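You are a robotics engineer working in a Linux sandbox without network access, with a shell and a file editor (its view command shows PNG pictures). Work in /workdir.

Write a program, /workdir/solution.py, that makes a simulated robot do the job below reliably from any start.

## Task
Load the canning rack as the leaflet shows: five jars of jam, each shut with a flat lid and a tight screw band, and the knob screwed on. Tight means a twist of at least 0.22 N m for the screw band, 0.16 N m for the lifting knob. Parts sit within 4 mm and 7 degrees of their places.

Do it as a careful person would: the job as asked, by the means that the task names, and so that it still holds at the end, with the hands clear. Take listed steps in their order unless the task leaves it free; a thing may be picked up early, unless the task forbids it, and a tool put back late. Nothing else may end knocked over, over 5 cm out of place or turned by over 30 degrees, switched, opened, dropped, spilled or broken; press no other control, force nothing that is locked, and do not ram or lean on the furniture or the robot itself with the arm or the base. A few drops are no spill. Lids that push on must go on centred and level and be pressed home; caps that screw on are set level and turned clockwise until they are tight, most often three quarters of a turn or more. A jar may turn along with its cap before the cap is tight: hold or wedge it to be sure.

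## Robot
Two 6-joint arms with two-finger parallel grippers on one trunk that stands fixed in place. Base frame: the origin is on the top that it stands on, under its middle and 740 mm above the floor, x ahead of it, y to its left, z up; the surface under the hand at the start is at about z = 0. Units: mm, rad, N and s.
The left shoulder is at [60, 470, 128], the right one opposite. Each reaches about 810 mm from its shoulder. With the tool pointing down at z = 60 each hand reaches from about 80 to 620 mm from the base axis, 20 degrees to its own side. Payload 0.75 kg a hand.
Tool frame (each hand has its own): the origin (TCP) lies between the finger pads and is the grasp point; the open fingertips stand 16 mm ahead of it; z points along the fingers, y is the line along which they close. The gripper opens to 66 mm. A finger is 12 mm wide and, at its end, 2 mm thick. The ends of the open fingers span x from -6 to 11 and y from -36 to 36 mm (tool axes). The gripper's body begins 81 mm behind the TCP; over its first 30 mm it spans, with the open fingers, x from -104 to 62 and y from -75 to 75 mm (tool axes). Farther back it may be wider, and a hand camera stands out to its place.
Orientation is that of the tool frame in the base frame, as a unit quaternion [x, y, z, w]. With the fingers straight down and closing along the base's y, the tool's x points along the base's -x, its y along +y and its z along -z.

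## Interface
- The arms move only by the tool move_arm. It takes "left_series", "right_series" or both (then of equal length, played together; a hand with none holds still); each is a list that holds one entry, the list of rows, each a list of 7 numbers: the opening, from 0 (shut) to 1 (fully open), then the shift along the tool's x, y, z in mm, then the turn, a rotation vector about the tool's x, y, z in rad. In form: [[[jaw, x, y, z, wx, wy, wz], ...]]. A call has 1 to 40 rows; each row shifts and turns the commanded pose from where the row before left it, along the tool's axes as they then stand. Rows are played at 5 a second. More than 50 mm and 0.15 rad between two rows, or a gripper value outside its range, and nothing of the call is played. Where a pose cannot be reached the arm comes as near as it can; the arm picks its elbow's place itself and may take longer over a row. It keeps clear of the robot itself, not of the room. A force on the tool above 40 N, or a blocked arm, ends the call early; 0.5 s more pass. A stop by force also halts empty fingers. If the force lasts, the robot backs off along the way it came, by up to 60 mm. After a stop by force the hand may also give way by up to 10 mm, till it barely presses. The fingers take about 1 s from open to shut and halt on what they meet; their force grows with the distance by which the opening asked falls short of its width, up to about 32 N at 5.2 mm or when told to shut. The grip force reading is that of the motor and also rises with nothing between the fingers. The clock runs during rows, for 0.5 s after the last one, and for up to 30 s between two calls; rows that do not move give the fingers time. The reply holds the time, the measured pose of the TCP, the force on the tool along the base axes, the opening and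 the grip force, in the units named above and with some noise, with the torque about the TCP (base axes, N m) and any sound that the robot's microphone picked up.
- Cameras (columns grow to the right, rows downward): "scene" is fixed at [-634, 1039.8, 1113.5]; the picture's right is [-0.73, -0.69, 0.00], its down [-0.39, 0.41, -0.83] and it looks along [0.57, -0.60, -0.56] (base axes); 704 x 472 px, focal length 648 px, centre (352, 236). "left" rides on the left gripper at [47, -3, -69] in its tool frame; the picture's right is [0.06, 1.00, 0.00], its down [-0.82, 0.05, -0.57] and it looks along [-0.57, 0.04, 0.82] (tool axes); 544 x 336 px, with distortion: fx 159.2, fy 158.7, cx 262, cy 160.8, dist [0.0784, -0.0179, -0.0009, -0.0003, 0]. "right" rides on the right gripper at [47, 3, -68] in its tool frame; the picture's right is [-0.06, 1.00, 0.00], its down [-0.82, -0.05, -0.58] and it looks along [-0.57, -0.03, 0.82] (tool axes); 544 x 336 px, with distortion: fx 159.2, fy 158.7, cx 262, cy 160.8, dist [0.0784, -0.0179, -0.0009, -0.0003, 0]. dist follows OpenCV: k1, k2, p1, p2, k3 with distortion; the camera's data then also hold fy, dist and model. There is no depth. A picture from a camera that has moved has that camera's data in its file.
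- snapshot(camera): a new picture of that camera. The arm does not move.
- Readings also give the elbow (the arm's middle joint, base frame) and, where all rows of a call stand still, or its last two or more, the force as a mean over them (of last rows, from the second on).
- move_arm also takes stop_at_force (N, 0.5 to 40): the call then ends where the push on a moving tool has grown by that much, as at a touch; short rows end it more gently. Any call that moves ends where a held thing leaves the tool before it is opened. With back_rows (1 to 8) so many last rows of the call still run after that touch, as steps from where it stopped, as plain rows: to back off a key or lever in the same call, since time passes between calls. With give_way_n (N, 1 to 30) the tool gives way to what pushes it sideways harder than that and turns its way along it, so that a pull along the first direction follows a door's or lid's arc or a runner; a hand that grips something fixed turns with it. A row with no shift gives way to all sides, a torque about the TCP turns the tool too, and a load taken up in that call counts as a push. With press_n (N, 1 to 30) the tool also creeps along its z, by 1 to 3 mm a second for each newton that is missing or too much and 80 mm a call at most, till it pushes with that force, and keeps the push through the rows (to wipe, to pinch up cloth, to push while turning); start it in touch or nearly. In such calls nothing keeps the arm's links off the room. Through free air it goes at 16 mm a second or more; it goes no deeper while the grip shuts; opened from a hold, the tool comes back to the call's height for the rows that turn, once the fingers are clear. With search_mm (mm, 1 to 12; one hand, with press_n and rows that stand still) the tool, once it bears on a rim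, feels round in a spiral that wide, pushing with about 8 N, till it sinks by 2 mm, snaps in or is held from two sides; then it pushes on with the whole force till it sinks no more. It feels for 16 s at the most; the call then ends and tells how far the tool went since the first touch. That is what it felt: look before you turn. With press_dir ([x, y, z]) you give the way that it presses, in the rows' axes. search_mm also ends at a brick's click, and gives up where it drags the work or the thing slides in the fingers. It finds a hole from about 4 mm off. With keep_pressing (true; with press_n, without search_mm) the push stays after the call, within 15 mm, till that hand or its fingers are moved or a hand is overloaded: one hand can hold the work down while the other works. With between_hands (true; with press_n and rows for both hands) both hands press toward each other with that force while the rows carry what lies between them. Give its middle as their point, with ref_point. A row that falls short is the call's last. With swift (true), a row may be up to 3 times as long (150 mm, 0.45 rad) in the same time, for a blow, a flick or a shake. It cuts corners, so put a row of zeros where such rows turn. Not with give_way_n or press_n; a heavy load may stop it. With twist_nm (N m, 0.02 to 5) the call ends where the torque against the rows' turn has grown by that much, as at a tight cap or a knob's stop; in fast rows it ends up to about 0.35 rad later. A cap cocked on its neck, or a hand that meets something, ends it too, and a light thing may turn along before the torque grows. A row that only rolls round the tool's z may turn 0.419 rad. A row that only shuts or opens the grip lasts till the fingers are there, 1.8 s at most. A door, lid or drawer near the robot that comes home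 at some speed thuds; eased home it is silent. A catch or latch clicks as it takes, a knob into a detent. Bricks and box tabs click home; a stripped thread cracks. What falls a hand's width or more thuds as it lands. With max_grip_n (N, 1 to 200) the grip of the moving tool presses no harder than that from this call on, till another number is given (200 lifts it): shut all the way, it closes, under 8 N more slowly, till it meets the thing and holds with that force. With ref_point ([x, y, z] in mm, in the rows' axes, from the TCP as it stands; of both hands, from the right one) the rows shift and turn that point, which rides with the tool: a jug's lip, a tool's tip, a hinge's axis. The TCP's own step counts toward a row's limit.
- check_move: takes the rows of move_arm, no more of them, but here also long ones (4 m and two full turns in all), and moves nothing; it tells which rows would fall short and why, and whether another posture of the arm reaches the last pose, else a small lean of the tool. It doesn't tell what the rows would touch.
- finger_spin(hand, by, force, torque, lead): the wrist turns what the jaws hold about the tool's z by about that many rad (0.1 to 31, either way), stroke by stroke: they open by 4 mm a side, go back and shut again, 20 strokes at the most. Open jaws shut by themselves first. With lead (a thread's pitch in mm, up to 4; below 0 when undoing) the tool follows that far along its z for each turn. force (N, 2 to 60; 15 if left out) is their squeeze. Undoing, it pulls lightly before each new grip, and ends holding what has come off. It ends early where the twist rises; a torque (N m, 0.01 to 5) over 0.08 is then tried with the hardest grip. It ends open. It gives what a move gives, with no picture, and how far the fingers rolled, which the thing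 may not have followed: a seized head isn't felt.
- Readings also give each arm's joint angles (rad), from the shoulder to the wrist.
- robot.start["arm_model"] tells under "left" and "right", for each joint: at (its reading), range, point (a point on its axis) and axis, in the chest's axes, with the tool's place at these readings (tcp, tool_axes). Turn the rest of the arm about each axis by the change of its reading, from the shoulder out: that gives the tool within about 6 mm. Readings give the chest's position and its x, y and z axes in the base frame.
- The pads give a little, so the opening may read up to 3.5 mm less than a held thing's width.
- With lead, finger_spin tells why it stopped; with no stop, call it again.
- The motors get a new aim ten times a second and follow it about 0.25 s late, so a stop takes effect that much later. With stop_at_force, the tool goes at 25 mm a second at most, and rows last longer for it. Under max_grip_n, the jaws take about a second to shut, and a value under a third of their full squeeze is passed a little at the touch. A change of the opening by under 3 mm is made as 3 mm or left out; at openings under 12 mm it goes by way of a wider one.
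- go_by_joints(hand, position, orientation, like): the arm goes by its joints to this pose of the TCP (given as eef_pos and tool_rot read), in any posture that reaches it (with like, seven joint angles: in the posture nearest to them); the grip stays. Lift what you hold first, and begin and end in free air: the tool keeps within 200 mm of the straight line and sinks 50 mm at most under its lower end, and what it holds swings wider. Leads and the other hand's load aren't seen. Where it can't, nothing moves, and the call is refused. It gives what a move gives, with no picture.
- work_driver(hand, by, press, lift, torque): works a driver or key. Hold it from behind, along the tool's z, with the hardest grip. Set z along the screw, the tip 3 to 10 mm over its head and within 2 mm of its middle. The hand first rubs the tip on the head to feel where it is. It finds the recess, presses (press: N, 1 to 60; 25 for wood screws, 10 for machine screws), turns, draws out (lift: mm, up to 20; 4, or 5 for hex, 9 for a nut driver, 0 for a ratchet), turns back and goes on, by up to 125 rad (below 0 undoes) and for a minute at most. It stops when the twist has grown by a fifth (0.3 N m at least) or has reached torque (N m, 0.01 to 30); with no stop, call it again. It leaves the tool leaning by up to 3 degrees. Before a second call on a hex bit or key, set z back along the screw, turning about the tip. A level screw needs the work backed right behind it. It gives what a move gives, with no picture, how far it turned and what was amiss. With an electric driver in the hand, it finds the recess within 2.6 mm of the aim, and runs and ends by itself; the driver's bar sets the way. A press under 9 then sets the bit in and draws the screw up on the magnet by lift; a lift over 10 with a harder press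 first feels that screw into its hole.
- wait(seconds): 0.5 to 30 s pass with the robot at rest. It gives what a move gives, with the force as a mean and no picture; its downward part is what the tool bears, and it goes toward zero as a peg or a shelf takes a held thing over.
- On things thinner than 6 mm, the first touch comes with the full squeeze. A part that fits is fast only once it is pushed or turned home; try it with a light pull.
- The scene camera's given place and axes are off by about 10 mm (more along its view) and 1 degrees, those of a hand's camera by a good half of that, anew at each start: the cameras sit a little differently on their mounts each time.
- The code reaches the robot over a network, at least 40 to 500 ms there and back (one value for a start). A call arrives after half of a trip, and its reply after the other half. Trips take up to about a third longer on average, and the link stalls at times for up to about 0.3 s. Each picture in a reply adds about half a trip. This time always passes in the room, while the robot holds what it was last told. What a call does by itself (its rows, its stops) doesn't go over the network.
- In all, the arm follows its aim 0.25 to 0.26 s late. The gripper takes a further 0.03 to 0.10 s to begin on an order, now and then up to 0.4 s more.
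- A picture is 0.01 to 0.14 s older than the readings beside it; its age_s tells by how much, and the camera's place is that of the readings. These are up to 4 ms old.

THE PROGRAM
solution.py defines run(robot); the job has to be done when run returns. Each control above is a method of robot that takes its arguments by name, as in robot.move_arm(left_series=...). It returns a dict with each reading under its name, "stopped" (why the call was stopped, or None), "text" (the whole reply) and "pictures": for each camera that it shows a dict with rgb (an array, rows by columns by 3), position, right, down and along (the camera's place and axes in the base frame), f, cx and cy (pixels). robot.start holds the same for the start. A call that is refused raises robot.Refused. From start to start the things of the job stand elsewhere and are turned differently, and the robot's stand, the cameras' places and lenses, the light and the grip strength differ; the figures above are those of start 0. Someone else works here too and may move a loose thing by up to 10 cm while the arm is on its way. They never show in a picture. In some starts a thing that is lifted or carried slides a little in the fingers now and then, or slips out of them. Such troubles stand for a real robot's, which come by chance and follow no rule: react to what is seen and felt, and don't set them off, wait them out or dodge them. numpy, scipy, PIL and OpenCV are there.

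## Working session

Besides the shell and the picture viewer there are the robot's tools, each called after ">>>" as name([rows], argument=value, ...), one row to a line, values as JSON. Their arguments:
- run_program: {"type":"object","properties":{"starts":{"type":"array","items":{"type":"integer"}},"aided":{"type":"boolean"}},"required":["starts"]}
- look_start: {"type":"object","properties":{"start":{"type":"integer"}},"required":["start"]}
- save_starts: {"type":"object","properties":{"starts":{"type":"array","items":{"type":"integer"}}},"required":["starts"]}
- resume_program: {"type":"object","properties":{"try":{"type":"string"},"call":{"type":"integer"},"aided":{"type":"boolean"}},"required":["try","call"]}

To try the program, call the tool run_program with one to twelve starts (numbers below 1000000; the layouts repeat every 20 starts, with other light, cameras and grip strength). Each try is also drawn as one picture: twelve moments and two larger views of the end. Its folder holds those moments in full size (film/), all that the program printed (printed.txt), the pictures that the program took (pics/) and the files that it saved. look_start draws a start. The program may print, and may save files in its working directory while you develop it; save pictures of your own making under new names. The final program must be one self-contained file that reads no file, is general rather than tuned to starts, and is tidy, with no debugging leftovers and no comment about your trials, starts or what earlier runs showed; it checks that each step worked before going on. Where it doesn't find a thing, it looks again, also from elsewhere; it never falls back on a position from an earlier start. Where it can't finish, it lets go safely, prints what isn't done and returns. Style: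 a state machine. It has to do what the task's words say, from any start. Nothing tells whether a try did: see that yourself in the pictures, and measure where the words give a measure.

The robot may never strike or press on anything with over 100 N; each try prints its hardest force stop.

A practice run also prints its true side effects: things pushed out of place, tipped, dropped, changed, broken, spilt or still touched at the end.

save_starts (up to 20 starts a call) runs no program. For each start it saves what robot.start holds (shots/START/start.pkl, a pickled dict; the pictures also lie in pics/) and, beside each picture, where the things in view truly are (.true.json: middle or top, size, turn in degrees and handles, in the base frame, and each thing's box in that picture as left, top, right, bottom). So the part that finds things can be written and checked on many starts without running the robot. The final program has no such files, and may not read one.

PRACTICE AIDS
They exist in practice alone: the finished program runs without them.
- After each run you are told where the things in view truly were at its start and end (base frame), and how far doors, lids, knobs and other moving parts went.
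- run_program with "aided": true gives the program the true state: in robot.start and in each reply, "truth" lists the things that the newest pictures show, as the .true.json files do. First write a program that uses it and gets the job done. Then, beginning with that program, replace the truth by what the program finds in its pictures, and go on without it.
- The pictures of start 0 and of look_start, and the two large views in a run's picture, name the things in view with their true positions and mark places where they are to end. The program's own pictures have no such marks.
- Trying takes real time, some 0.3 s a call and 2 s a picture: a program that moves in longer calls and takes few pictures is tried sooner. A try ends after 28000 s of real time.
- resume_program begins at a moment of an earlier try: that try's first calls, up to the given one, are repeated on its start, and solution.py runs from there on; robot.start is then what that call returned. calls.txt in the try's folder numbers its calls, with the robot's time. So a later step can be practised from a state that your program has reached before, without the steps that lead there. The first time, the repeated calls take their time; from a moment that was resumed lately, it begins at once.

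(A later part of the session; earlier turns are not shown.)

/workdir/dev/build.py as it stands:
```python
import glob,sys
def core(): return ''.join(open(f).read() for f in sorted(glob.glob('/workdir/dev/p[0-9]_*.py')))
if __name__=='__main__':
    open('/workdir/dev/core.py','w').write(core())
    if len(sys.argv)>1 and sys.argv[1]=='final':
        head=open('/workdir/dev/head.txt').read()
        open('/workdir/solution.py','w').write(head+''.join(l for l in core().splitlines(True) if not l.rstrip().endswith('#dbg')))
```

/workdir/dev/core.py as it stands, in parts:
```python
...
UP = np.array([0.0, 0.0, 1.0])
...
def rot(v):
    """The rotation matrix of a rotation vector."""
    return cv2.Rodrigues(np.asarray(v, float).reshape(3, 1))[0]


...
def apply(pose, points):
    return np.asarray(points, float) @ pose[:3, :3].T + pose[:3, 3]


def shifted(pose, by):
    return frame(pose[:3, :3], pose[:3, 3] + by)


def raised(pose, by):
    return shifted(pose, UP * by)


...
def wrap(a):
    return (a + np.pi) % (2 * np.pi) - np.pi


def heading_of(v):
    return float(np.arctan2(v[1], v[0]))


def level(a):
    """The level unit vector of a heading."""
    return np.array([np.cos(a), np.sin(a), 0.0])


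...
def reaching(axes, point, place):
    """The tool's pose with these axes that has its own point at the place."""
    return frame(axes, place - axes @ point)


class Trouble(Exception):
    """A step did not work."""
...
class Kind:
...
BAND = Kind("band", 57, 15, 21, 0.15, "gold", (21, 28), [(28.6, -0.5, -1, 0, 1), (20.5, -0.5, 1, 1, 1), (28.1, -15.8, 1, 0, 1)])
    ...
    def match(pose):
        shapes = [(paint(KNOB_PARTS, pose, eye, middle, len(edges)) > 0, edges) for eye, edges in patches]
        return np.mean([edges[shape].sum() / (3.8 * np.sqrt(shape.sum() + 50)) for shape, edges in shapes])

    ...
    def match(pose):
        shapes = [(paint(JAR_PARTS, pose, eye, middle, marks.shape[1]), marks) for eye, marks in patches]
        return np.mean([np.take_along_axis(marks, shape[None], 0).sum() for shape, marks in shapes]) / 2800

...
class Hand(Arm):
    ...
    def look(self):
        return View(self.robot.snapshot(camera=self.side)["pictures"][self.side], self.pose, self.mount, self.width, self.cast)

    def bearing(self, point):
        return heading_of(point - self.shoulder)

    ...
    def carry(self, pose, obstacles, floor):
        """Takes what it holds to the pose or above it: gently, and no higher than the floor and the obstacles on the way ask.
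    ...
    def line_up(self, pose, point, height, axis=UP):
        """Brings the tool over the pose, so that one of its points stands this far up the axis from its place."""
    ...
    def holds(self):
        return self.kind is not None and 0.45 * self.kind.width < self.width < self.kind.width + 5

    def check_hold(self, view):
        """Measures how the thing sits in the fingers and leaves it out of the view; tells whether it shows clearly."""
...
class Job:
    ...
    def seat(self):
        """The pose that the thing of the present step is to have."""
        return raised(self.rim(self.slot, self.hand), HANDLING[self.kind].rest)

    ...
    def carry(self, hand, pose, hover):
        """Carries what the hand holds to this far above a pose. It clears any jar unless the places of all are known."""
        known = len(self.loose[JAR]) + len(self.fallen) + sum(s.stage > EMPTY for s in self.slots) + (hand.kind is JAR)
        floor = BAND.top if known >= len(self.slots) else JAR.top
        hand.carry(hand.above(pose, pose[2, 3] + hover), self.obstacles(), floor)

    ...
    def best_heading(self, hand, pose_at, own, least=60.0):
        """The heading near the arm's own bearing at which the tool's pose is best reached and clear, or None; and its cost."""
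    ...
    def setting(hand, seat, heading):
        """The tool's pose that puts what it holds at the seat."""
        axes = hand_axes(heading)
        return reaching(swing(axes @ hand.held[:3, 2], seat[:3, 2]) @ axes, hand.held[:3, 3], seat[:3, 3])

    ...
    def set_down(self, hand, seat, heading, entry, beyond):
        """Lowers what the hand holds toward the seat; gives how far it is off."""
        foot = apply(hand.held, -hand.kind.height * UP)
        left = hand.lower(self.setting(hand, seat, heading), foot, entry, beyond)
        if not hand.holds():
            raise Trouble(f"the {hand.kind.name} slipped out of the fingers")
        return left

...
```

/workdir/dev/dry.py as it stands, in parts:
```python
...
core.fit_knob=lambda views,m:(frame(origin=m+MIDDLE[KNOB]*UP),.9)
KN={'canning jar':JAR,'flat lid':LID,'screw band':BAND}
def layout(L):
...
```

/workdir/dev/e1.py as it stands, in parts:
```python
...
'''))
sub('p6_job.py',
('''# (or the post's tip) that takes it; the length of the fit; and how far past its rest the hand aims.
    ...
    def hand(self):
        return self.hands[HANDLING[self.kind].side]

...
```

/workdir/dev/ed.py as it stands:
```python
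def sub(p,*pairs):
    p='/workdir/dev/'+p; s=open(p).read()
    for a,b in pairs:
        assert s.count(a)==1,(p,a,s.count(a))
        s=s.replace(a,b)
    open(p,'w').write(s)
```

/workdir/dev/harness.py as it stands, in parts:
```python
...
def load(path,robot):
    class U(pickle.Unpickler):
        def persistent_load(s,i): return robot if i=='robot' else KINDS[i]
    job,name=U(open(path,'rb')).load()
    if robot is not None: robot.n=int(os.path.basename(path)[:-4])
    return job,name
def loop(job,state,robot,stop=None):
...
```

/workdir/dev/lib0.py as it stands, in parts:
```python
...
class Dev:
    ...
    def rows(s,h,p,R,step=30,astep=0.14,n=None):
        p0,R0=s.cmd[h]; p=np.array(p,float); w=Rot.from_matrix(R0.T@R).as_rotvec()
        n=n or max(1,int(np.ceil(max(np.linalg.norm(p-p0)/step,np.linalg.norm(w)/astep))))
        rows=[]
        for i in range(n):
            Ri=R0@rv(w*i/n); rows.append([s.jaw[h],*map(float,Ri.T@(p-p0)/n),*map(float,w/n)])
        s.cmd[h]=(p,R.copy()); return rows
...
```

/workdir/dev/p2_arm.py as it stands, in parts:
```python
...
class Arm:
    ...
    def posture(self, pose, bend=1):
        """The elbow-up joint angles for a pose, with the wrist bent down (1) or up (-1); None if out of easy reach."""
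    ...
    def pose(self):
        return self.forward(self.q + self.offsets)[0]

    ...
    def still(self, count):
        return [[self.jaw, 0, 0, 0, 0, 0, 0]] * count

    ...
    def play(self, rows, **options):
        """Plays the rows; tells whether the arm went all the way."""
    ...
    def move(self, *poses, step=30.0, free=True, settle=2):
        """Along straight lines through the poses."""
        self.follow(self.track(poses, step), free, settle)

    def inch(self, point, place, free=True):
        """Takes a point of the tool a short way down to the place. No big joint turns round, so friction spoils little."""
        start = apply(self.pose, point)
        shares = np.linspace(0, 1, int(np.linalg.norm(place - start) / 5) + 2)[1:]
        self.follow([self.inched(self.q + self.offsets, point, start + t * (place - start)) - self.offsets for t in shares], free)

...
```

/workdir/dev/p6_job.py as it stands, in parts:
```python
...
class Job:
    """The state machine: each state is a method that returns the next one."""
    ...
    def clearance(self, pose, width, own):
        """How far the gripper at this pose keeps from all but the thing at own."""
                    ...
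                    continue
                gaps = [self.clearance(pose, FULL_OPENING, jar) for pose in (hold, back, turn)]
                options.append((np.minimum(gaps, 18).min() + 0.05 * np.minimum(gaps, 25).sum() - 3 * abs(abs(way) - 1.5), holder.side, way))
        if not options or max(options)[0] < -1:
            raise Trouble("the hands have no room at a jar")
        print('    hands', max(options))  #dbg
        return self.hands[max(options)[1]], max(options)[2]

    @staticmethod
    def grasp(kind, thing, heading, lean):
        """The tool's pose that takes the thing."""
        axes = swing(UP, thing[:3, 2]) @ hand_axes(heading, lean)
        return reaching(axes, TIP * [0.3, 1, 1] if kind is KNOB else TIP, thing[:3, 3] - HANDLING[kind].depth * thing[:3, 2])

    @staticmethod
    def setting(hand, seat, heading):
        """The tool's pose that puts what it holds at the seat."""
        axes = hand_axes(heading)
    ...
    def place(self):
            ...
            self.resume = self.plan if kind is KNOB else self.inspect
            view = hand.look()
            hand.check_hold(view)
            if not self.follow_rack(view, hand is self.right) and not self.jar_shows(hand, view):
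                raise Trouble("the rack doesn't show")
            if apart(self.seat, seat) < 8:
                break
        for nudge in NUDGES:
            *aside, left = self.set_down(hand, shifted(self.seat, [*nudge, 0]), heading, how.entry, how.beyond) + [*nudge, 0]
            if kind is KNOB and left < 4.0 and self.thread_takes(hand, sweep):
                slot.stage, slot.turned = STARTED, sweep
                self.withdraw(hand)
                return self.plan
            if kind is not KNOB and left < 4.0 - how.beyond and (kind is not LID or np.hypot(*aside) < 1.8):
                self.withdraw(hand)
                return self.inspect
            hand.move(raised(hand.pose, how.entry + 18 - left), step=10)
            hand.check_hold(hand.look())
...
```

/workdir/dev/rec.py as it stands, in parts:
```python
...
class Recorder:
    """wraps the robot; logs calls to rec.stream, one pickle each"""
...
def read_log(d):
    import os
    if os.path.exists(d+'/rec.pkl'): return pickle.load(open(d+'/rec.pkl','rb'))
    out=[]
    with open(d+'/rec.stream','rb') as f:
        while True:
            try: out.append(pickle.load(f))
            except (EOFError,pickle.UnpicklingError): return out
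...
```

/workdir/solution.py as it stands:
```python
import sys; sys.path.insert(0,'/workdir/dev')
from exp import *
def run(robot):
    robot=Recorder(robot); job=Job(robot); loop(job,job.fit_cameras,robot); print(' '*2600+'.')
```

View /workdir/v/b.png

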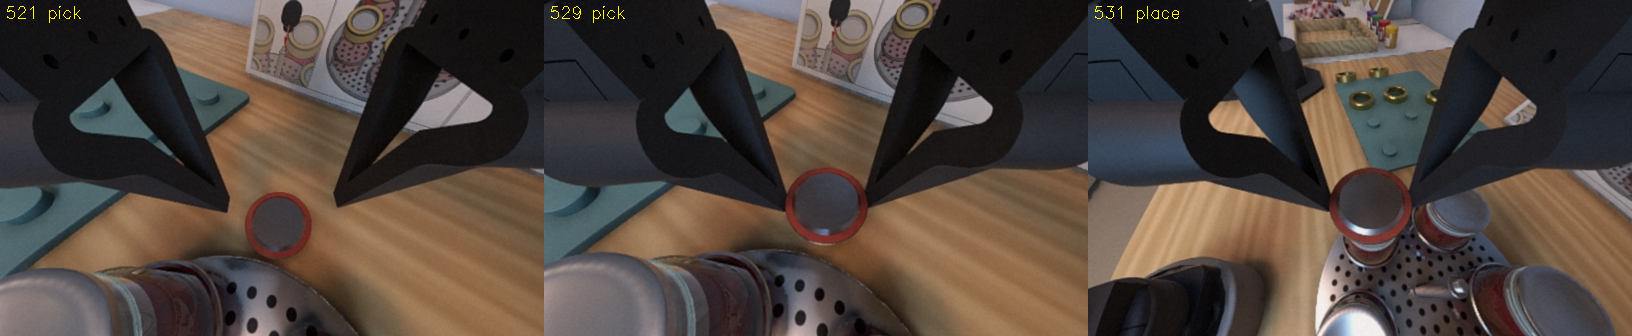

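```bash
cd /workdir && cat > dev/downstat.py <<'EOF'
import sys,re,glob,numpy as np
kind=sys.argv[1]; rows=[]
for run in sys.argv[2:]:
  for f in sorted(glob.glob(f'/workdir/runs/{run}_*/printed.txt')):
    cur=None
    for l in open(f):
        m=re.match(r'\[\d+\] (\w+) (\w*) (\d?)',l)
        if m:
            cur=None
            if m[1]=='place' and m[2]==kind: cur=[f.split('/')[-2][4:].replace('start',''),m[3],[]]; rows.append(cur)
        m=re.match(r'\s+down (\S+) \[(.*?)\]',l)
        if m and cur:
            h=float(m[1]); v=np.array(m[2].split(),float)
            if not cur[2] or h>=cur[2][-1][-1][0]: cur[2].append([])
            cur[2][-1].append((h,v))
n=[len(r[2]) for r in rows]; print('attempts',np.bincount(n))
first=np.array([r[2][0][0][1][2]-r[2][0][0][0] for r in rows if len(r[2])==1]); print('first-step residual when ok',np.percentile(first,[5,50,90,97,100]).round(1))
last=np.array([r[2][-1][-1][1] for r in rows if 0<len(r[2])<6]); print('last z',np.percentile(last[:,2],[5,50,90,97,100]).round(1),'lateral',np.percentile(np.hypot(last[:,0],last[:,1]),[50,90,97]).round(1))
for r in rows:
    if len(r[2])>1: print(r[0],r[1],' | '.join(' '.join('%.1f'%v[2] for h,v in a)+'(%.1f,%.1f)'%tuple(a[-1][1][:2]) for a in r[2]))
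EOF
python3 dev/downstat.py band 034 | cut -c1-170; python3 dev/downstat.py lid 034 | cut -c1-150; grep -nE '^\[[0-9]+\] (inspect lid|centre_lid)|placed|look lid|edge' runs/034_start214/printed.txt | grep -v "0.00 jam" | sed -n '6,26p' | cut -c1-110
```

```text
attempts [ 0 35 17  1  1  0  6]
first-step residual when ok [-1.6  0.4  1.4  2.   2.2]
last z [-0.7  0.   0.9  1.3  1.8] lateral [0.6 1.2 1.3]
201 4 8.7(-0.3,-1.1) | 8.8(0.2,-2.1) | 10.1(0.0,-1.3) | 8.0(0.1,-1.4) | 8.8(0.1,-1.2) | 4.5 0.0(-0.3,0.3)
201 3 8.2(0.4,-1.5) | 6.0 3.4 -0.0(-0.3,0.1)
202 2 7.2 4.2(-0.5,-0.9) | 6.3 4.9(-0.2,-0.9) | 8.1(0.3,-0.8) | 5.3 2.8 0.3(0.7,-0.1)
203 0 9.3(0.2,-0.6) | 6.3 1.2 0.2(-0.8,-0.3)
203 3 9.1(-1.0,-0.3) | 4.7 1.9 -0.1(-0.2,-0.1)
203 1 7.3 5.0(0.3,-0.7) | 7.6 3.6 -0.2(-0.3,-0.2)
205 4 7.3 4.3(0.1,-0.0) | 4.2 2.6 1.8(0.1,-0.8)
205 0 9.2(0.8,-1.2) | 6.2 2.4 -0.0(-0.4,-0.2)
205 2 8.2(0.3,-2.1) | 6.0 2.1 0.3(-0.1,-0.5)
206 4 8.8(0.4,-1.1) | 7.0 1.2 -0.2(0.1,-1.0)
206 0 7.1 5.3(0.7,-0.6) | 6.7 1.4 0.0(-0.3,-0.1)
206 2 7.2 4.6(0.1,-0.6) | 6.8 1.6 -0.5(0.3,-0.9)
209 4 9.1(0.8,-1.1) | 7.2 5.1(1.0,0.3) | 7.9(-0.8,-0.3) | 8.0(-0.8,-0.2) | 7.8(0.2,0.7) | 8.3(0.9,-1.7)
209 4 10.5(-0.3,0.2) | 10.5(-0.1,-1.1) | 7.8(0.9,-1.0) | 8.3(-0.3,-1.7) | 7.9(0.3,-0.2) | 8.0(0.8,-1.2)
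209 0 8.9(1.5,-2.0) | 5.2 -0.4(-0.1,-0.7)
209 2 9.7(-0.5,-1.0) | 9.8(0.2,-1.5) | 10.0(0.8,-0.2) | 9.9(1.0,-1.0) | 9.5(0.6,-2.0) | 9.6(0.4,-0.7)
210 4 8.2(0.9,-1.0) | 6.2 2.9 0.9(-0.1,0.1)
210 0 8.6(0.4,-0.5) | 6.3 3.6 1.1(0.1,-1.0)
214 4 6.8 6.4(-0.2,-1.0) | 6.4 4.7(0.8,-0.3) | 6.6 5.5(0.9,-1.4) | 7.8(-0.4,0.8) | 7.4 7.3(-0.5,-1.2) | 8.6(1.0,-2.4)
214 4 10.8(1.1,-1.5) | 8.1(-0.4,-2.2) | 6.7 6.1(-0.0,-0.7) | 8.0(1.0,-0.5) | 9.1(-0.8,-1.2) | 8.5(-0.2,-1.7)
214 4 9.3(-0.1,-0.1) | 6.7 1.3 -0.5(-0.5,1.0)
214 0 8.4(-0.1,-1.0) | 5.3 1.3 -0.5(0.2,0.1)
214 3 6.5 5.1(0.1,-1.0) | 6.7 6.0(0.3,-1.9) | 7.5 2.8 1.4(-0.0,-0.6)
214 1 6.0 4.8(0.5,-1.4) | 6.8 -0.3(-1.2,1.0)
216 3 7.8(1.6,-0.9) | 7.5 4.1 0.3(-0.2,-1.1)
attempts [ 1 48  9  1  2]
first-step residual when ok [-1.9  0.3  1.5  1.7  2. ]
last z [1.1 3.2 4.6 5.2 5.3] lateral [0.7 1.5 1.5]
200 0 8.4(0.9,-1.6) | 7.9(1.2,-0.2) | 6.7 4.3(0.3,-1.3) | 6.3 4.4(-0.3,-0.3)
200 1 8.9(0.9,-0.1) | 6.6 1.8(-1.2,-0.8)
201 3 8.3(0.2,-0.8) | 7.1 4.3(-1.0,-0.5)
203 1 3.1(-1.0,1.5) | 7.7 5.2(0.5,-1.4)
204 0 8.4(0.5,-2.1) | 6.7 6.4(0.1,-0.8) | 6.9 2.7(-0.3,0.4)
204 1 8.5(0.8,-1.4) | 5.8 1.6(-1.3,-0.1)
209 1 8.3(0.2,-0.2) | 3.9(-0.4,1.2)
210 4 7.7 5.3(0.9,-1.8) | 4.4 1.8(-0.1,-0.1)
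210 2 6.4 2.5(1.8,-0.4) | 4.9 2.0(0.7,-0.0)
213 1 3.9(1.9,1.4) | 5.7 3.2(0.7,-0.9)
216 1 8.0(0.3,-0.1) | 5.8 0.8(-0.6,-0.3)
216 4 5.6 3.2(0.7,-1.7) | 7.9(-0.5,-0.7) | 7.0 4.5(0.3,-0.0) | 5.4 1.0(0.5,-0.1)
169:[255] inspect lid 4 t=465
170:    placed [ 203.7 -121.7   77.3] [-0.7   2.77  1.34 -0.03  0.  ] 0.26 0.99 jam 0.000
189:[277] inspect lid 0 t=504
190:    placed [271.7 -80.8  77.7] [-1.83  2.12  1.42 -0.04 -0.01] 0.65 1.00 jam 0.000
212:[302] inspect lid 3 t=548
213:    placed [140.1 -71.1  76.2] [-1.19  0.98  0.43 -0.01 -0.  ] 0.41 1.00 jam 0.000
229:[321] inspect lid 1 t=582
230:    placed [253.2  -1.9  77.3] [-0.87  0.84  1.06 -0.01 -0.  ] 0.67 1.00 jam 0.000
247:[341] inspect lid 2 t=618
248:    placed [173.1   5.2  76.3] [-0.23  1.74  0.41 -0.01 -0.01] 0.64 1.00 jam 0.000
306:[414] centre_lid band 4 t=742
307:    look lid [ 200.8 -124.1   76.7] [-0.19 -2.21  0.7   0.09 -0.04] 0.62 1.00
310:    edge 48.8 [-0.86 -2.59  1.27]
322:    placed [ 198.3 -121.5   84.9] [-6.19  2.93  1.97  0.05  0.1 ] 0.17 0.01 jam 0.000
377:[513] centre_lid band 4 t=925
378:    look lid [ 201.3 -122.8   76.5] [ 0.39 -0.91  0.5   0.08 -0.02] 0.60 1.00
383:    edge 29.2 [-2.52  1.11  4.25]
387:    edge 48.7 [ 0.77 -0.46  1.22]
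397:    placed [ 202.  -118.6   78. ] [-2.41  5.83 -4.96 -0.02  0.12] 0.59 0.01 jam 0.000
429:    placed [ 204.3 -123.9   81.9] [-0.14  0.58 -1.03  0.    0.01] 0.83 0.99 jam 0.000
457:    placed [273.4 -82.6  81.6] [-0.12  0.41 -1.78  0.01  0.  ] 0.90 0.99 jam 0.000
```

```bash
cd /workdir && for r in 024 026 029; do python3 dev/downstat.py band $r | head -3; python3 dev/downstat.py lid $r | head -3; done; sed -n '/\[388\]/,+0p' /dev/null; grep -n -A32 'place band 4' runs/034_start205/printed.txt | head -60 | cut -c1-120
```

```text
attempts [ 2 40  7  3  2  1  3]
first-step residual when ok [-1.6  0.6  1.5  1.9  2.1]
last z [-0.6 -0.   0.7  1.   1.5] lateral [0.6 1.1 1.4]
attempts [ 2 59]
first-step residual when ok [-1.4  0.8  2.2  2.5  2.9]
last z [0.1 2.3 3.7 4.  4.4] lateral [0.9 1.7 2.1]
attempts [ 0 35  8  3  1  1  1]
first-step residual when ok [-1.9  0.   1.3  1.4  2.1]
last z [-0.7  0.1  0.5  1.1  2. ] lateral [0.5 1.1 1.6]
attempts [ 0 50]
first-step residual when ok [-1.   0.5  1.8  2.2  2.3]
last z [0.5 2.  3.3 3.7 3.8] lateral [0.8 1.5 1.9]
attempts [ 0 36  7  0  1  1  1]
first-step residual when ok [-1.5  0.6  1.8  2.1  2.2]
last z [-0.6  0.2  0.8  1.4  1.5] lateral [0.7 1.2 1.5]
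attempts [ 5 53]
first-step residual when ok [-1.1  0.7  2.2  2.6  3.4]
last z [0.4 2.2 3.7 4.1 4.9] lateral [1.  1.8 2.6]
279:[377] place band 4 t=559
280-    carry [ 61.  54.  54.  54.  55.  87. 109. 109. 111. 133. 111.] 0.0
281-    held [-1.8  0.1  5.5] [-0.31  0.   -0.95] 0.93 was [-1.8  0.   5.1] [-0.32 -0.   -0.95] 55.9
282-    rack 24 [ 0.53  2.63 -0.47 -0.   -0.    0.  ]
283-      inch [ 0.77  0.23 -0.02]
284-      inch [-1.25  0.31 -2.47]
285-      inch [ 1.3   0.23 -1.15]
286-      inch [-0.77 -0.03 -0.91]
287-      down 5.5 [-0.24  0.11  7.26] [-1.1, 1.0, 3.2]
288-      down 2.0 [ 0.11 -0.04  4.27] [0.8, -2.2, 4.7]
289-    held [-1.7  0.1  5.3] [-0.32  0.   -0.95] 0.90 was [-1.8  0.   5.1] [-0.32 -0.   -0.95] 55.9
290-      inch [-0.61  1.08 -1.69]
291-      inch [-0.   -0.07 -1.94]
292-      down 5.5 [0.14 0.31 4.2 ] [-3.1, 14.1, -2.2]
293-      down 2.0 [-0.22  0.28  2.58] [-0.1, 2.5, 2.0]
294-      down -1.5 [ 0.06 -0.85  1.76] [-0.1, 0.8, 4.4]
295-[396] inspect band 4 t=589
296-    placed [ 201.6 -102.4   80.1] [-0.05 -0.24 -1.3   0.01 -0.01] 0.91 1.00 jam 0.000
297-[397] plan band 4 t=589
298-[397] find band 0 t=589
299-    guess [376.12 272.4   21.46] [0. 0. 1.] 0.24 -0.5590224335426488
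300-[399] pick band 0 t=595
301-    near [375.1 272.7  22.4] [ 0. -0.  1.] 0.91 1.00 0.24
302-      inch [-0.88  0.61 -0.78]
303-      inch [-0.89  0.85 -0.46]
304-      inch [ 0.57 -1.13  0.34]
305-      inch [0.   1.39 0.14]
306-    at [ 0.55 -0.97 -0.42] [-0.01 -0.   -0.01]
307-    held [ 0.6 -0.   4.1] [-0.24 -0.01 -0.97] 1.00 was [0.6 0.  4.5] [-0.24 -0.   -0.97] 54.9
308-[410] place band 0 t=608
309-    carry [ 60.  54.  54.  54.  54.  54.  54.  78. 109. 109.] 0.0
310-    held [0.7 0.1 3.9] [-0.24 -0.   -0.97] 0.88 was [ 0.6 -0.   4.1] [-0.24 -0.01 -0.97] 54.9
311-    rack 23 [ 0.49  2.42 -0.24  0.   -0.    0.  ]
```

```bash
cd /workdir && cat dev/exp.py && cat > dev/ins.py <<'EOF'
import sys,os; sys.path.insert(0,'/workdir/dev')
from exp import *
CK='/workdir/runs/034_start209/ck/342.pkl'
def truth(hand,seat):
    r=hand.robot.snapshot(camera='scene'); T=r.get('truth',[]); T=T['things'] if isinstance(T,dict) else T
    near=lambda n:min((t for t in T if t['name']==n),key=lambda t:np.linalg.norm(np.array(t['centre'][:2])-seat[:2,3]))
    j=np.array(near('canning jar')['centre'])*[1,1,0]
    return 'jar %s '%j[:2]+' '.join('%s %s t%s'%(n[-4:],np.array(near(n)['centre'])-j,near(n)['tilt']) for n in ('flat lid','screw band'))
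def straight(job,hand,seat,heading):
    return job.set_down(hand,seat,heading,9,1.5)
def spiral(job,hand,seat,heading):
    left=straight(job,hand,seat,heading)
    if left[2]<2.5: return left
    foot=apply(hand.held,-hand.kind.height*UP); place=apply(job.setting(hand,seat,heading),foot)
    hand.play(hand.still(3),press_n=4,press_dir=(-hand.pose[2,:3]).tolist(),search_mm=4)
    print('  TEXT',hand.reply['text'][:260].replace('\n',' | '))
    return apply(hand.pose,foot)-place
def hook(job,hand,seat,heading,tilt=0.24):
    foot=apply(hand.held,-hand.kind.height*UP); pose=job.setting(hand,seat,heading); place=apply(pose,foot)
    d=-level(hand.bearing(place)); axes=rot(tilt*np.cross(UP,d))@pose[:3,:3]
    tilted=reaching(axes,foot,place+3*d+8.5*UP)
    hand.line_up(tilted,foot,6); hand.inch(foot,place+3*d+8.5*UP,free=False); a=apply(hand.pose,foot)-place
    hand.inch(foot,place-3*d+8*UP,free=False); b=apply(hand.pose,foot)-place
    hand.move(reaching(pose[:3,:3],foot,place-2*d+1.5*UP),free=False); c=apply(hand.pose,foot)-place
    hand.inch(foot,place-1.5*UP,free=False)
    print('  HOOK',a,b,c)
    return apply(hand.pose,foot)-place
def run(robot):
    robot=Recorder(robot); job,name=load(CK,robot); hand=job.hand; seat=job.seat
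    try:
        heading=job.best_heading(hand,lambda a:job.setting(hand,seat,a),seat)[0]
        job.carry(hand,job.setting(hand,seat,heading),32); hand.check_hold(hand.look()); print('R start',truth(hand,seat))
        for how in METHODS:
            for off in OFFS:
                left=how(job,hand,shifted(seat,[*off,0]),heading)+[*off,0]
                t=truth(hand,seat); hand.move(raised(hand.pose,27-left[2]),step=10); hand.check_hold(hand.look())
                print('R',how.__name__,off,left,t,'| after',truth(hand,seat).split(' band')[0],flush=True)
    except Exception: traceback.print_exc(file=sys.stdout)
    print(' '*2600+'.')
OFFS=[(0,0),(2,0),(-2,0),(0,2),(0,-2),(0,0)]
METHODS=[hook,straight,spiral]
EOF
cp dev/ins.py solution.py
```

```text
from harness import *
def tr(robot,near):
    s=''; y={}
    for t in sorted(robot.truth or [],key=lambda t:t['name']):
        m=np.array(t['centre'])
        if (np.linalg.norm(m[:2]-near[:2])<25 or 'rack' in t['name']) and 'lid' not in t['name']: s+=' %s %s y%d t%d'%(t['name'][-4:],m.astype(int),t['yaw'],t['tilt']); y[t['name'][-3:]]=t['yaw']
    return s+(' rel %d'%((y['jar']-y['and'])%360) if 'jar' in y and 'and' in y else '')
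def end(robot):
    robot.save(); print('\n'*3+' '*2000)
```

>>> resume_program(try="034_start209", call=342, aided=true)

```text
start 209: the program ran to its end; ended at 854 s after 205 calls; force stops 0; side effects: jam band0 is still touched; picture: runs/035_start209/film.png
truly, at the start (base frame, mm): canning rack middle [369.0, -68.0, 50.0], turned -95.0 degrees; canning jar middle [295.0, -250.0, 41.0], turned 90.0 degrees; flat lid middle [286.0, 101.0, 19.0], turned 89.0 degrees; canning jar middle [381.0, -250.0, 41.0], turned 90.0 degrees; flat lid middle [370.0, 99.0, 19.0], turned 89.0 degrees; canning jar middle [471.0, -278.0, 41.0], turned 61.0 degrees; flat lid middle [454.0, 98.0, 19.0], turned 89.0 degrees; canning jar middle [295.0, -336.0, 41.0], turned 90.0 degrees; flat lid middle [288.0, 183.0, 19.0], turned 89.0 degrees; canning jar middle [378.0, -369.0, 41.0], turned 32.0 degrees; flat lid middle [372.0, 181.0, 19.0], turned 89.0 degrees; screw band middle [289.0, 292.0, 16.0], turned 167.0 degrees; screw band middle [373.0, 263.0, 16.0], turned 89.0 degrees; screw band middle [482.0, 281.0, 16.0], turned -173.0 degrees; screw band middle [237.0, 399.0, 12.0], turned -10.0 degrees; screw band middle [482.0, 369.0, 14.0], turned -47.0 degrees
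truly, at the end (base frame, mm): canning rack middle [217.0, -68.0, 50.0], turned -109.0 degrees; canning jar middle [258.0, -13.0, 39.0], turned 120.0 degrees; flat lid middle [284.0, -92.0, 72.0], turned 83.0 degrees; canning jar middle [179.0, -10.0, 39.0], turned 149.0 degrees; flat lid middle [146.0, -85.0, 74.0], turned 61.0 degrees; canning jar middle [151.0, -89.0, 39.0], turned 72.0 degrees; flat lid middle [258.0, -14.0, 72.0], turned 14.0 degrees; canning jar middle [283.0, -92.0, 39.0], turned 175.0 degrees; flat lid middle [180.0, -14.0, 74.0], turned 81.0 degrees; canning jar middle [212.0, -129.0, 47.0], turned 96.0 degrees; flat lid middle [232.0, -87.0, 24.0], turned 113.0 degrees; screw band middle [194.0, -122.0, 115.0], turned 156.0 degrees; screw band middle [373.0, 263.0, 16.0], turned 89.0 degrees; screw band middle [482.0, 281.0, 16.0], turned -173.0 degrees; screw band middle [237.0, 399.0, 12.0], turned -10.0 degrees; screw band middle [482.0, 369.0, 14.0], turned -47.0 degrees
                                                                                                                                                                                                                                                                                                                                                                                                                                                                                                                                                                                                                                                                                                                                                                                                                                                                                                                                                                                                                                                                                                                                                                                                                                                                                                                                                                                                                                  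                                                                                                                                                                                                                                                                                                                                                                                                                                                                                                                                                                                                                                                                                                                                                                                                                                                                                                                                                                                                                                                                                                                                                                .
```

```bash
cd /workdir && grep -E '^R|HOOK|TEXT|Error|Trouble|line ' runs/035_start209/printed.txt | cut -c1-250
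```

```text
R start jar [ 199. -106.]  lid [ 0.  0. 72.] t0 band [ -1.  -1. 105.] t0
  HOOK [-0.99  1.99 10.98] [-0.02 -2.02  7.53] [-0.02 -2.08  2.45]
R hook (0, 0) [-0.41 -1.31  0.36] jar [ 199. -106.]  lid [ 0. -1. 72.] t0 band [ 0.  0. 74.] t0 | after jar [ 198. -105.]  lid [ 0. -1. 96.] t1
  HOOK [-2.24 -0.95 21.08] [ 0.11 -7.07 22.5 ] [ 0.32 -9.92 21.97]
R hook (2, 0) [ 1.18 -4.97 19.85] jar [ 202. -113.]  lid [ 0.  4. 95.] t5 band [-1.  3. 97.] t5 | after jar [ 202. -113.]  lid [  0.   4. 101.] t5
  HOOK [ 0.97  1.6  18.95] [ 2.28 -3.54 19.21] [ 2.92 -4.41 12.01]
R hook (-2, 0) [ 0.72 -3.94 11.73] jar [ 200. -113.]  lid [-1.  5. 94.] t8 band [ 0.  5. 96.] t8 | after jar [200. -97.]  lid [ 3. 33. 71.] t37
  HOOK [-1.21  1.12 18.74] [ 0.92 -4.73 18.51] [ 2.52 -6.77 17.63]
R hook (0, 2) [ 2.7  -3.62 16.87] jar [ 203. -104.]  lid [ 3. 33. 68.] t34 band [ 0. -5. 92.] t5 | after jar [ 203. -104.]  lid [ 2. 33. 68.] t34
  HOOK [ 0.01  0.47 18.48] [ 0.88 -6.   18.34] [ 2.48 -8.7  16.93]
R hook (0, -2) [ 3.39 -7.06 14.07] jar [ 204. -113.]  lid [-2. 35. 68.] t35 band [ 0.  0. 89.] t5 | after jar [ 204. -113.]  lid [-3. 35. 68.] t34
  HOOK [-0.85  1.58 16.35] [ 2.14 -2.93 13.9 ] [ 3.8  -5.28 13.58]
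R hook (0, 0) [ 4.12 -2.62 11.55] jar [ 204. -113.]  lid [16. 41. 28.] t62 band [ 1.  4. 87.] t13 | after jar [ 204. -113.]  lid [16. 41. 28.] t62
R straight (0, 0) [ 1.78 -1.1  12.69] jar [ 204. -113.]  lid [16. 41. 28.] t61 band [-2.  7. 86.] t2 | after jar [ 204. -113.]  lid [16. 41. 28.] t62
R straight (2, 0) [ 1.   -1.23 12.67] jar [ 204. -113.]  lid [16. 41. 28.] t61 band [-3.  7. 87.] t1 | after jar [ 204. -113.]  lid [16. 41. 28.] t62
R straight (-2, 0) [ 0.38 -0.47 10.77] jar [ 204. -113.]  lid [16. 41. 28.] t62 band [-4.  8. 85.] t10 | after jar [ 204. -113.]  lid [16. 41. 28.] t62
R straight (0, 2) [ 1.05  0.74 12.83] jar [ 204. -113.]  lid [16. 41. 28.] t62 band [-3.  9. 87.] t1 | after jar [ 204. -113.]  lid [16. 41. 28.] t62
R straight (0, -2) [ 1.49 -1.99 12.63] jar [ 204. -113.]  lid [16. 41. 28.] t62 band [-3.  6. 87.] t1 | after jar [ 204. -113.]  lid [16. 41. 28.] t62
R straight (0, 0) [ 1.62 -0.89 12.41] jar [ 204. -113.]  lid [16. 41. 28.] t62 band [-3.  7. 86.] t2 | after jar [ 204. -113.]  lid [16. 41. 28.] t62
  TEXT time: 707.6 | left_eef_pos: [199.0, -110.3, 86.5] | left_tool_rot: [0.405, 0.887, -0.042, 0.219] | left_contact_force: [1.7, 10.9, 7.4] | left_mean force: [0.72, 3.94, 7.78] | left_moment: [0.18, -0.08, 0.09] | left_width: 53.1 | left_finger_f
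R spiral (0, 0) [ 0.95 -3.32 11.59] jar [ 204. -114.]  lid [16. 41. 28.] t62 band [-4.  6. 86.] t4 | after jar [ 204. -114.]  lid [16. 41. 28.] t62
  TEXT time: 736.3 | left_eef_pos: [194.3, -108.4, 86.2] | left_tool_rot: [0.42, 0.873, -0.019, 0.249] | left_contact_force: [6.8, -15.4, 9.0] | left_mean force: [0.61, 1.57, 7.94] | left_moment: [0.16, -0.13, 0.06] | left_width: 53.1 | left_finger_f
R spiral (2, 0) [-3.35 -1.43 11.26] jar [ 203. -113.]  lid [18. 41. 28.] t62 band [-8.  7. 86.] t9 | after jar [ 198. -114.]  lid [23. 40. 27.] t56
  TEXT time: 765.6 | left_eef_pos: [184.7, -104.9, 84.3] | left_tool_rot: [0.447, 0.855, 0.014, 0.262] | left_contact_force: [1.3, 4.3, 5.1] | left_mean force: [-1.21, 0.73, 8.02] | left_moment: [-0.19, -0.13, -0.06] | left_width: 52.8 | left_finger_
R spiral (-2, 0) [-12.86   2.26   9.44] jar [ 202. -122.]  lid [26. 40. 24.] t47 band [-16.  19.  84.] t10 | after jar [ 201. -122.]  lid [27. 40. 24.] t47
  TEXT time: 795.1 | left_eef_pos: [189.0, -109.8, 85.1] | left_tool_rot: [0.457, 0.843, 0.02, 0.282] | left_contact_force: [2.8, -21.5, 7.0] | left_mean force: [-2.05, 1.07, 7.77] | left_moment: [0.17, 0.16, 0.1] | left_width: 52.8 | left_finger_for
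R spiral (0, 2) [-8.23 -2.5  10.13] jar [ 207. -124.]  lid [23. 41. 24.] t47 band [-17.  16.  85.] t13 | after jar [ 206. -124.]  lid [24. 41. 24.] t47
  TEXT time: 823.9 | left_eef_pos: [189.3, -115.3, 81.3] | left_tool_rot: [0.444, 0.87, 0.011, 0.213] | left_contact_force: [-1.5, -17.7, 10.5] | left_mean force: [-2.46, 3.41, 8.16] | left_moment: [0.15, 0.08, -0.04] | left_width: 52.8 | left_finger
R spiral (0, -2) [-9.28 -8.42  8.38] jar [ 205. -126.]  lid [26. 43. 24.] t47 band [-15.  12.  82.] t6 | after jar [ 205. -125.]  lid [26. 42. 24.] t47
  TEXT time: 852.2 | left_eef_pos: [196.5, -113.8, 84.6] | left_tool_rot: [0.452, 0.868, 0.032, 0.205] | left_contact_force: [-3.3, 19.4, 7.7] | left_mean force: [-1.36, 2.91, 8.17] | left_moment: [-0.28, 0.08, -0.23] | left_width: 52.8 | left_finger
R spiral (0, 0) [-1.66 -7.76 11.17] jar [ 211. -129.]  lid [21. 42. 24.] t47 band [-14.  16.  85.] t6 | after jar [ 212. -129.]  lid [20. 42. 24.] t47
```

```bash
cd /workdir; ls runs/035_start209/pics | tail -150 | grep -v json | head -12; python3 - <<'EOF'
import glob,cv2,numpy as np
fs=[f for f in sorted(glob.glob('/workdir/runs/035_start209/pics/*_left.png'))]
print(len(fs),fs[-20:-16])
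sel=fs[-19:-16]
cv2.imwrite('/workdir/v/a.png',np.hstack([cv2.resize(cv2.imread(f)[100:,120:420],None,fx=1.7,fy=1.7) for f in sel]))
EOF
```

```text
388_left.png
391_left.png
392_scene.png
401_scene.png
403_left.png
404_scene.png
414_scene.png
416_left.png
417_scene.png
427_scene.png
429_left.png
430_scene.png
20 ['/workdir/runs/035_start209/pics/388_left.png', '/workdir/runs/035_start209/pics/391_left.png', '/workdir/runs/035_start209/pics/403_left.png', '/workdir/runs/035_start209/pics/416_left.png']
```

View /workdir/v/a.png

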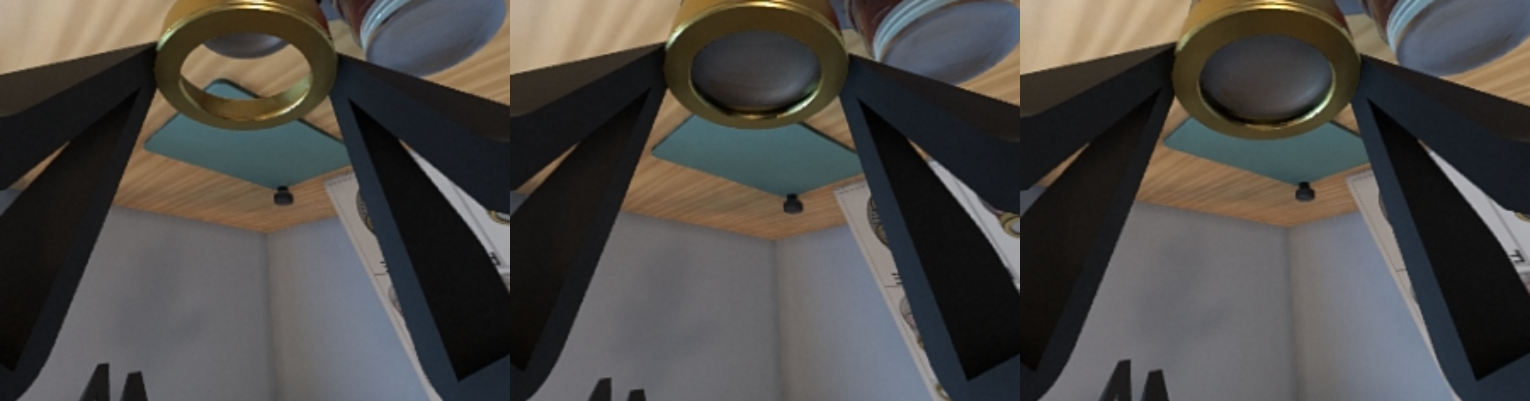

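```bash
cd /workdir && mkdir -p dev/old12 && cp dev/p?_*.py dev/old12/ && cat > /tmp/e3.py <<'EOF'
import sys; sys.path.insert(0,'/workdir/dev')
from ed import sub
sub('p6_job.py',
("""    @staticmethod
    def thread_takes(hand, sweep):""",
'''    def hook_on(self, hand, seat, heading):
        """Sets a band on tilted: its low edge feels for the neck, then the rest swings down over the lid. Gives how far it is off."""
        foot, pose = apply(hand.held, -BAND.height * UP), self.setting(hand, seat, heading)
        place = apply(pose, foot)

        def tilted(side, share):
            return reaching(rot(0.24 * share * np.cross(UP, side)) @ pose[:3, :3], foot, place - 2 * side + (1.5 + 6.5 * share) * UP)

        sides = [level(hand.bearing(place) + turn) for turn in (np.pi, 2.2, -2.2, 1.4, -1.4, 0)]
        sides = [side for side in sides if hand.posture(raised(tilted(side, 1), 20)) is not None]
        if not sides:
            raise Trouble("the band can't be tilted at its place")
        side = max(sides, key=lambda s: min(self.clearance(tilted(s, 1), BAND.width, seat), 10))
        hand.line_up(shifted(tilted(side, 1), 5.5 * side), foot, 7)
        for out in (3.5, -3):
            hand.inch(foot, place + out * side + 8 * UP, free=False)
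            print('      hook', (apply(hand.pose, foot) - place) @ np.array([side, np.cross(UP, side), UP]).T, '%.1f' % wrap(heading_of(side) - hand.bearing(place)))  #dbg
        hand.move(*(tilted(side, share) for share in np.linspace(0.8, 0, 5)), free=False)
        print('      hook', (apply(hand.pose, foot) - place) @ np.array([side, np.cross(UP, side), UP]).T)  #dbg
        if (apply(hand.pose, foot) - place)[2] < 5:
            hand.inch(foot, place - 1.5 * UP, free=False)
        if not hand.holds():
            raise Trouble("the band slipped out of the fingers")
        print('      down 0', apply(hand.pose, foot) - place)  #dbg
        return apply(hand.pose, foot) - place

    @staticmethod
    def thread_takes(hand, sweep):'''),
("""            *aside, left = self.set_down(hand, shifted(self.seat, [*nudge, 0]), heading, how.entry, how.beyond) + [*nudge, 0]
""",
"""            aim = hand, shifted(self.seat, [*nudge, 0]), heading
            *aside, left = (self.hook_on(*aim) if kind is BAND else self.set_down(*aim, how.entry, how.beyond)) + [*nudge, 0]
"""))
EOF
python3 /tmp/e3.py && python3 dev/build.py && grep -n "find band 4\|run_down band" runs/034_start2{09,14,01,05,06}/printed.txt | awk -F: '{print $1,$3}' | sort -u -k1,1 && cat > dev/ins.py <<'EOF'
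import sys,os; sys.path.insert(0,'/workdir/dev')
from exp import *
START,CALL,OFFS=209,328,[(0,0),(2,0),(-2,0),(0,2),(0,-2)]
def run(robot):
    robot=Recorder(robot); job,name=load('/workdir/runs/034_start%d/ck/%03d.pkl'%(START,CALL),robot)
    offs=list(OFFS); real=Job.hook_on; done=set()
    def hook_on(self,hand,seat,heading):
        o=(0,0)
        if id(self.slot) not in done: done.add(id(self.slot)); o=offs.pop(0)
        print('      offset',o)
        return real(self,hand,shifted(seat,[*o,0]),heading)
    Job.hook_on=hook_on
    loop(job,getattr(job,name),robot,stop=lambda j,s:s.__name__ in('run_down','centre_lid')); print(' '*2600+'.')
EOF
ls runs/034_start209/ck | sed -n '1,200p' | tr '\n' ' ' | grep -o '32[0-9].pkl'; cp dev/ins.py solution.py
```

```text
runs/034_start201/printed.txt [328] find band 4 t=575
runs/034_start205/printed.txt [366] find band 4 t=546
runs/034_start206/printed.txt [345] find band 4 t=542
runs/034_start209/printed.txt [329] find band 4 t=510
runs/034_start214/printed.txt [342] find band 4 t=618
328.pkl
329.pkl
```

```bash
cd /workdir && sed -i 's/^START,CALL,OFFS=209,328/START,CALL,OFFS=209,329/' dev/ins.py && cp dev/ins.py solution.py
```

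```text
(no output)
```

>>> resume_program(try="034_start209", call=329)

```text
start 209: the program ran to its end; ended at 804 s after 177 calls; force stops 0; side effects: none; picture: runs/036_start209/film.png
truly, at the start (base frame, mm): canning rack middle [369.0, -68.0, 50.0], turned -95.0 degrees; canning jar middle [295.0, -250.0, 41.0], turned 90.0 degrees; flat lid middle [286.0, 101.0, 19.0], turned 89.0 degrees; canning jar middle [381.0, -250.0, 41.0], turned 90.0 degrees; flat lid middle [370.0, 99.0, 19.0], turned 89.0 degrees; canning jar middle [471.0, -278.0, 41.0], turned 61.0 degrees; flat lid middle [454.0, 98.0, 19.0], turned 89.0 degrees; canning jar middle [295.0, -336.0, 41.0], turned 90.0 degrees; flat lid middle [288.0, 183.0, 19.0], turned 89.0 degrees; canning jar middle [378.0, -369.0, 41.0], turned 32.0 degrees; flat lid middle [372.0, 181.0, 19.0], turned 89.0 degrees; screw band middle [289.0, 292.0, 16.0], turned 167.0 degrees; screw band middle [373.0, 263.0, 16.0], turned 89.0 degrees; screw band middle [482.0, 281.0, 16.0], turned -173.0 degrees; screw band middle [237.0, 399.0, 12.0], turned -10.0 degrees; screw band middle [482.0, 369.0, 14.0], turned -47.0 degrees
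truly, at the end (base frame, mm): canning rack middle [207.0, -37.0, 50.0], turned -114.0 degrees; canning jar middle [253.0, 16.0, 39.0], turned 115.0 degrees; flat lid middle [272.0, -66.0, 72.0], turned 77.0 degrees; canning jar middle [173.0, 22.0, 39.0], turned 147.0 degrees; flat lid middle [139.0, -49.0, 72.0], turned 52.0 degrees; canning jar middle [138.0, -49.0, 39.0], turned 68.0 degrees; flat lid middle [253.0, 15.0, 72.0], turned 9.0 degrees; canning jar middle [271.0, -66.0, 39.0], turned 168.0 degrees; flat lid middle [176.0, 7.0, 75.0], turned 78.0 degrees; canning jar middle [200.0, -107.0, 39.0], turned 96.0 degrees; flat lid middle [200.0, -107.0, 72.0], turned 81.0 degrees; screw band middle [200.0, -107.0, 74.0], turned 155.0 degrees; screw band middle [271.0, -66.0, 74.0], turned 7.0 degrees; screw band middle [138.0, -49.0, 74.0], turned 153.0 degrees; screw band middle [253.0, 16.0, 74.0], turned -33.0 degrees; screw band middle [482.0, 368.0, 14.0], turned -13.0 degrees
                                                                                                                                                                                                                                                                                                                                                                                                                                                                                                                                                                                                                                                                                                                                                                                                                                                                                                                                                                                                                                                                                                                                                                                                                                                                                                                                                                                                                                            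                                                                                                                                                                                                                                                                                                                                                                                                                                                                                                                                                                                                                                                                                                                                                                                                                                                                                                                                                                                                                                                                                                                                                      .
```

```bash
cd /workdir && grep -E 'offset|hook|down|placed|TROUBLE|: |Error' runs/036_start209/printed.txt | cut -c1-110
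```

```text
      offset (0, 0)
      hook [2.6  0.51 8.07] -3.1
      hook [-2.    0.13  6.21] -3.1
      hook [-2.62  0.08  1.21]
      down 0 [ 0.46 -1.82  0.72]
    placed [ 201.2 -107.5   82.1] [ 0.11 -0.83 -0.43  0.01 -0.  ] 0.92 0.99 jam 0.000
      offset (2, 0)
      hook [3.43 0.43 8.92] -3.1
      hook [-1.5   0.81  6.56] -3.1
      hook [-0.26  2.03 -0.26]
      down 0 [-1.86 -0.82 -0.2 ]
    placed [272.1 -66.4  81.5] [ 0.76  0.12 -0.83  0.    0.01] 0.94 0.76 jam 0.000
      offset (-2, 0)
      hook [3.75 0.16 8.54] -3.1
      hook [-1.45 -0.61  5.65] -3.1
      hook [-1.   -1.71  1.12]
      down 0 [ 2.05 -0.72  1.04]
    placed [139.3 -50.6  82. ] [-0.07  1.83 -1.13  0.   -0.  ] 0.89 0.94 jam 0.000
      offset (0, 2)
      hook [ 3.86 -0.35  7.79] -3.1
      hook [-2.32  0.18  6.29] -3.1
      hook [-2.7   0.62  2.29]
      down 0 [ 0.27 -0.53 -0.48]
    placed [254.5  15.2  80.2] [ 1.29  1.51 -2.28 -0.02 -0.01] 0.76 1.00 jam 0.000
      offset (0, -2)
      hook [2.76 0.22 9.57] -3.1
      hook [-3.12 -0.38  8.74] -3.1
      hook [-5.63  0.36  9.42]
      down 0 [ 1.04 -5.54  9.42]
      offset (0, 0)
      hook [ 4.38 -0.51  7.84] -3.1
      hook [-1.16 -0.45  7.27] -3.1
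      hook [-3.77 -0.51  9.96]
      down 0 [ 1.43 -3.53  9.96]
      offset (0, 0)
      hook [3.58 1.11 7.11] -3.1
      hook [-2.61  1.37  6.82] -3.1
      hook [-6.14 -0.23  9.59]
      down 0 [ 1.76 -5.89  9.59]
      offset (0, 0)
      hook [5.01 1.59 7.46] -3.1
      hook [-1.03  0.22  7.05] -3.1
      hook [-4.2   0.37  9.72]
      down 0 [ 0.67 -4.16  9.72]
      offset (0, 0)
      hook [ 3.89 -0.96  8.91] -3.1
      hook [-1.96 -0.71  7.13] -3.1
      hook [-4.52 -1.45  9.78]
      down 0 [ 2.53 -4.01  9.78]
      offset (0, 0)
      hook [3.18 0.56 7.5 ] -3.1
      hook [-1.73 -0.07  7.64] -3.1
      hook [-5.87 -0.25  9.84]
      down 0 [ 1.7  -5.63  9.84]
place: the band doesn't go into its place
    TROUBLE
      down 3.2 [-0.35 -0.23  2.94] [-4.1, 1.4, 1.8]
      down -1.5 [ 0.32 -0.29  1.18] [-1.4, 0.4, 8.8]
```

```bash
cd /workdir; sed -n '226,236p' runs/034_start209/printed.txt | cut -c1-100; cat > /tmp/crop.py <<'EOF'
import sys; sys.path.insert(0,'/workdir/dev')
from rec import *; import cv2,numpy as np
ims=[]
for d,ns in (('034_start209',(235,259,305,329,711,712,713)),('034_start214',(256,415,416,417))):
    for n,k,r in read_log('/workdir/runs/'+d)[1:]:
        if n=='snapshot' and k['n'] in ns:
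            im=cv2.resize(r['pictures'][k['camera']]['rgb'][130:290,182:342],None,fx=2.5,fy=2.5,interpolation=cv2.INTER_CUBIC)[...,::-1].copy()
            cv2.putText(im,'%s %d %s'%(d[-3:],k['n'],k['tag']),(4,18),0,.6,(0,255,255),1); ims.append(im)
while len(ims)%4: ims.append(ims[0]*0)
cv2.imwrite('/workdir/v/a.png',np.vstack([np.hstack(ims[i:i+4]) for i in range(0,len(ims),4)]))
EOF
python3 /tmp/crop.py; ls runs/035_start209/pics/*true* 2>/dev/null | head -2
```

```text
    carry [ 64.  49.  55.  84. 105. 106.] 0.0
    held [5.9 0.1 7.2] [ 0.05  0.02 -1.  ] 0.66 was [ 2.2  0.2 10.4] [ 0.    0.01 -1.  ] 48.9
    rack 22 [ 0.28 -0.79  0.81  0.   -0.    0.  ]
      inch [ 1.4  -1.11  1.17]
      inch [ 0.11 -1.08  1.04]
      inch [ 1.41  1.07 -1.11]
      inch [ 0.15  0.89 -0.67]
      down 5.6 [-0.36 -0.4   5.58] [-1.8, 8.2, 0.9]
      down 2.2 [-0.15 -1.53  5.33] [-2.5, 8.4, 3.5]
[328] inspect lid 2 t=510
    placed [174.6  23.2  76.7] [ 0.11 -0.31  1.04 -0.01 -0.  ] 0.50 1.00 jam 0.000
```

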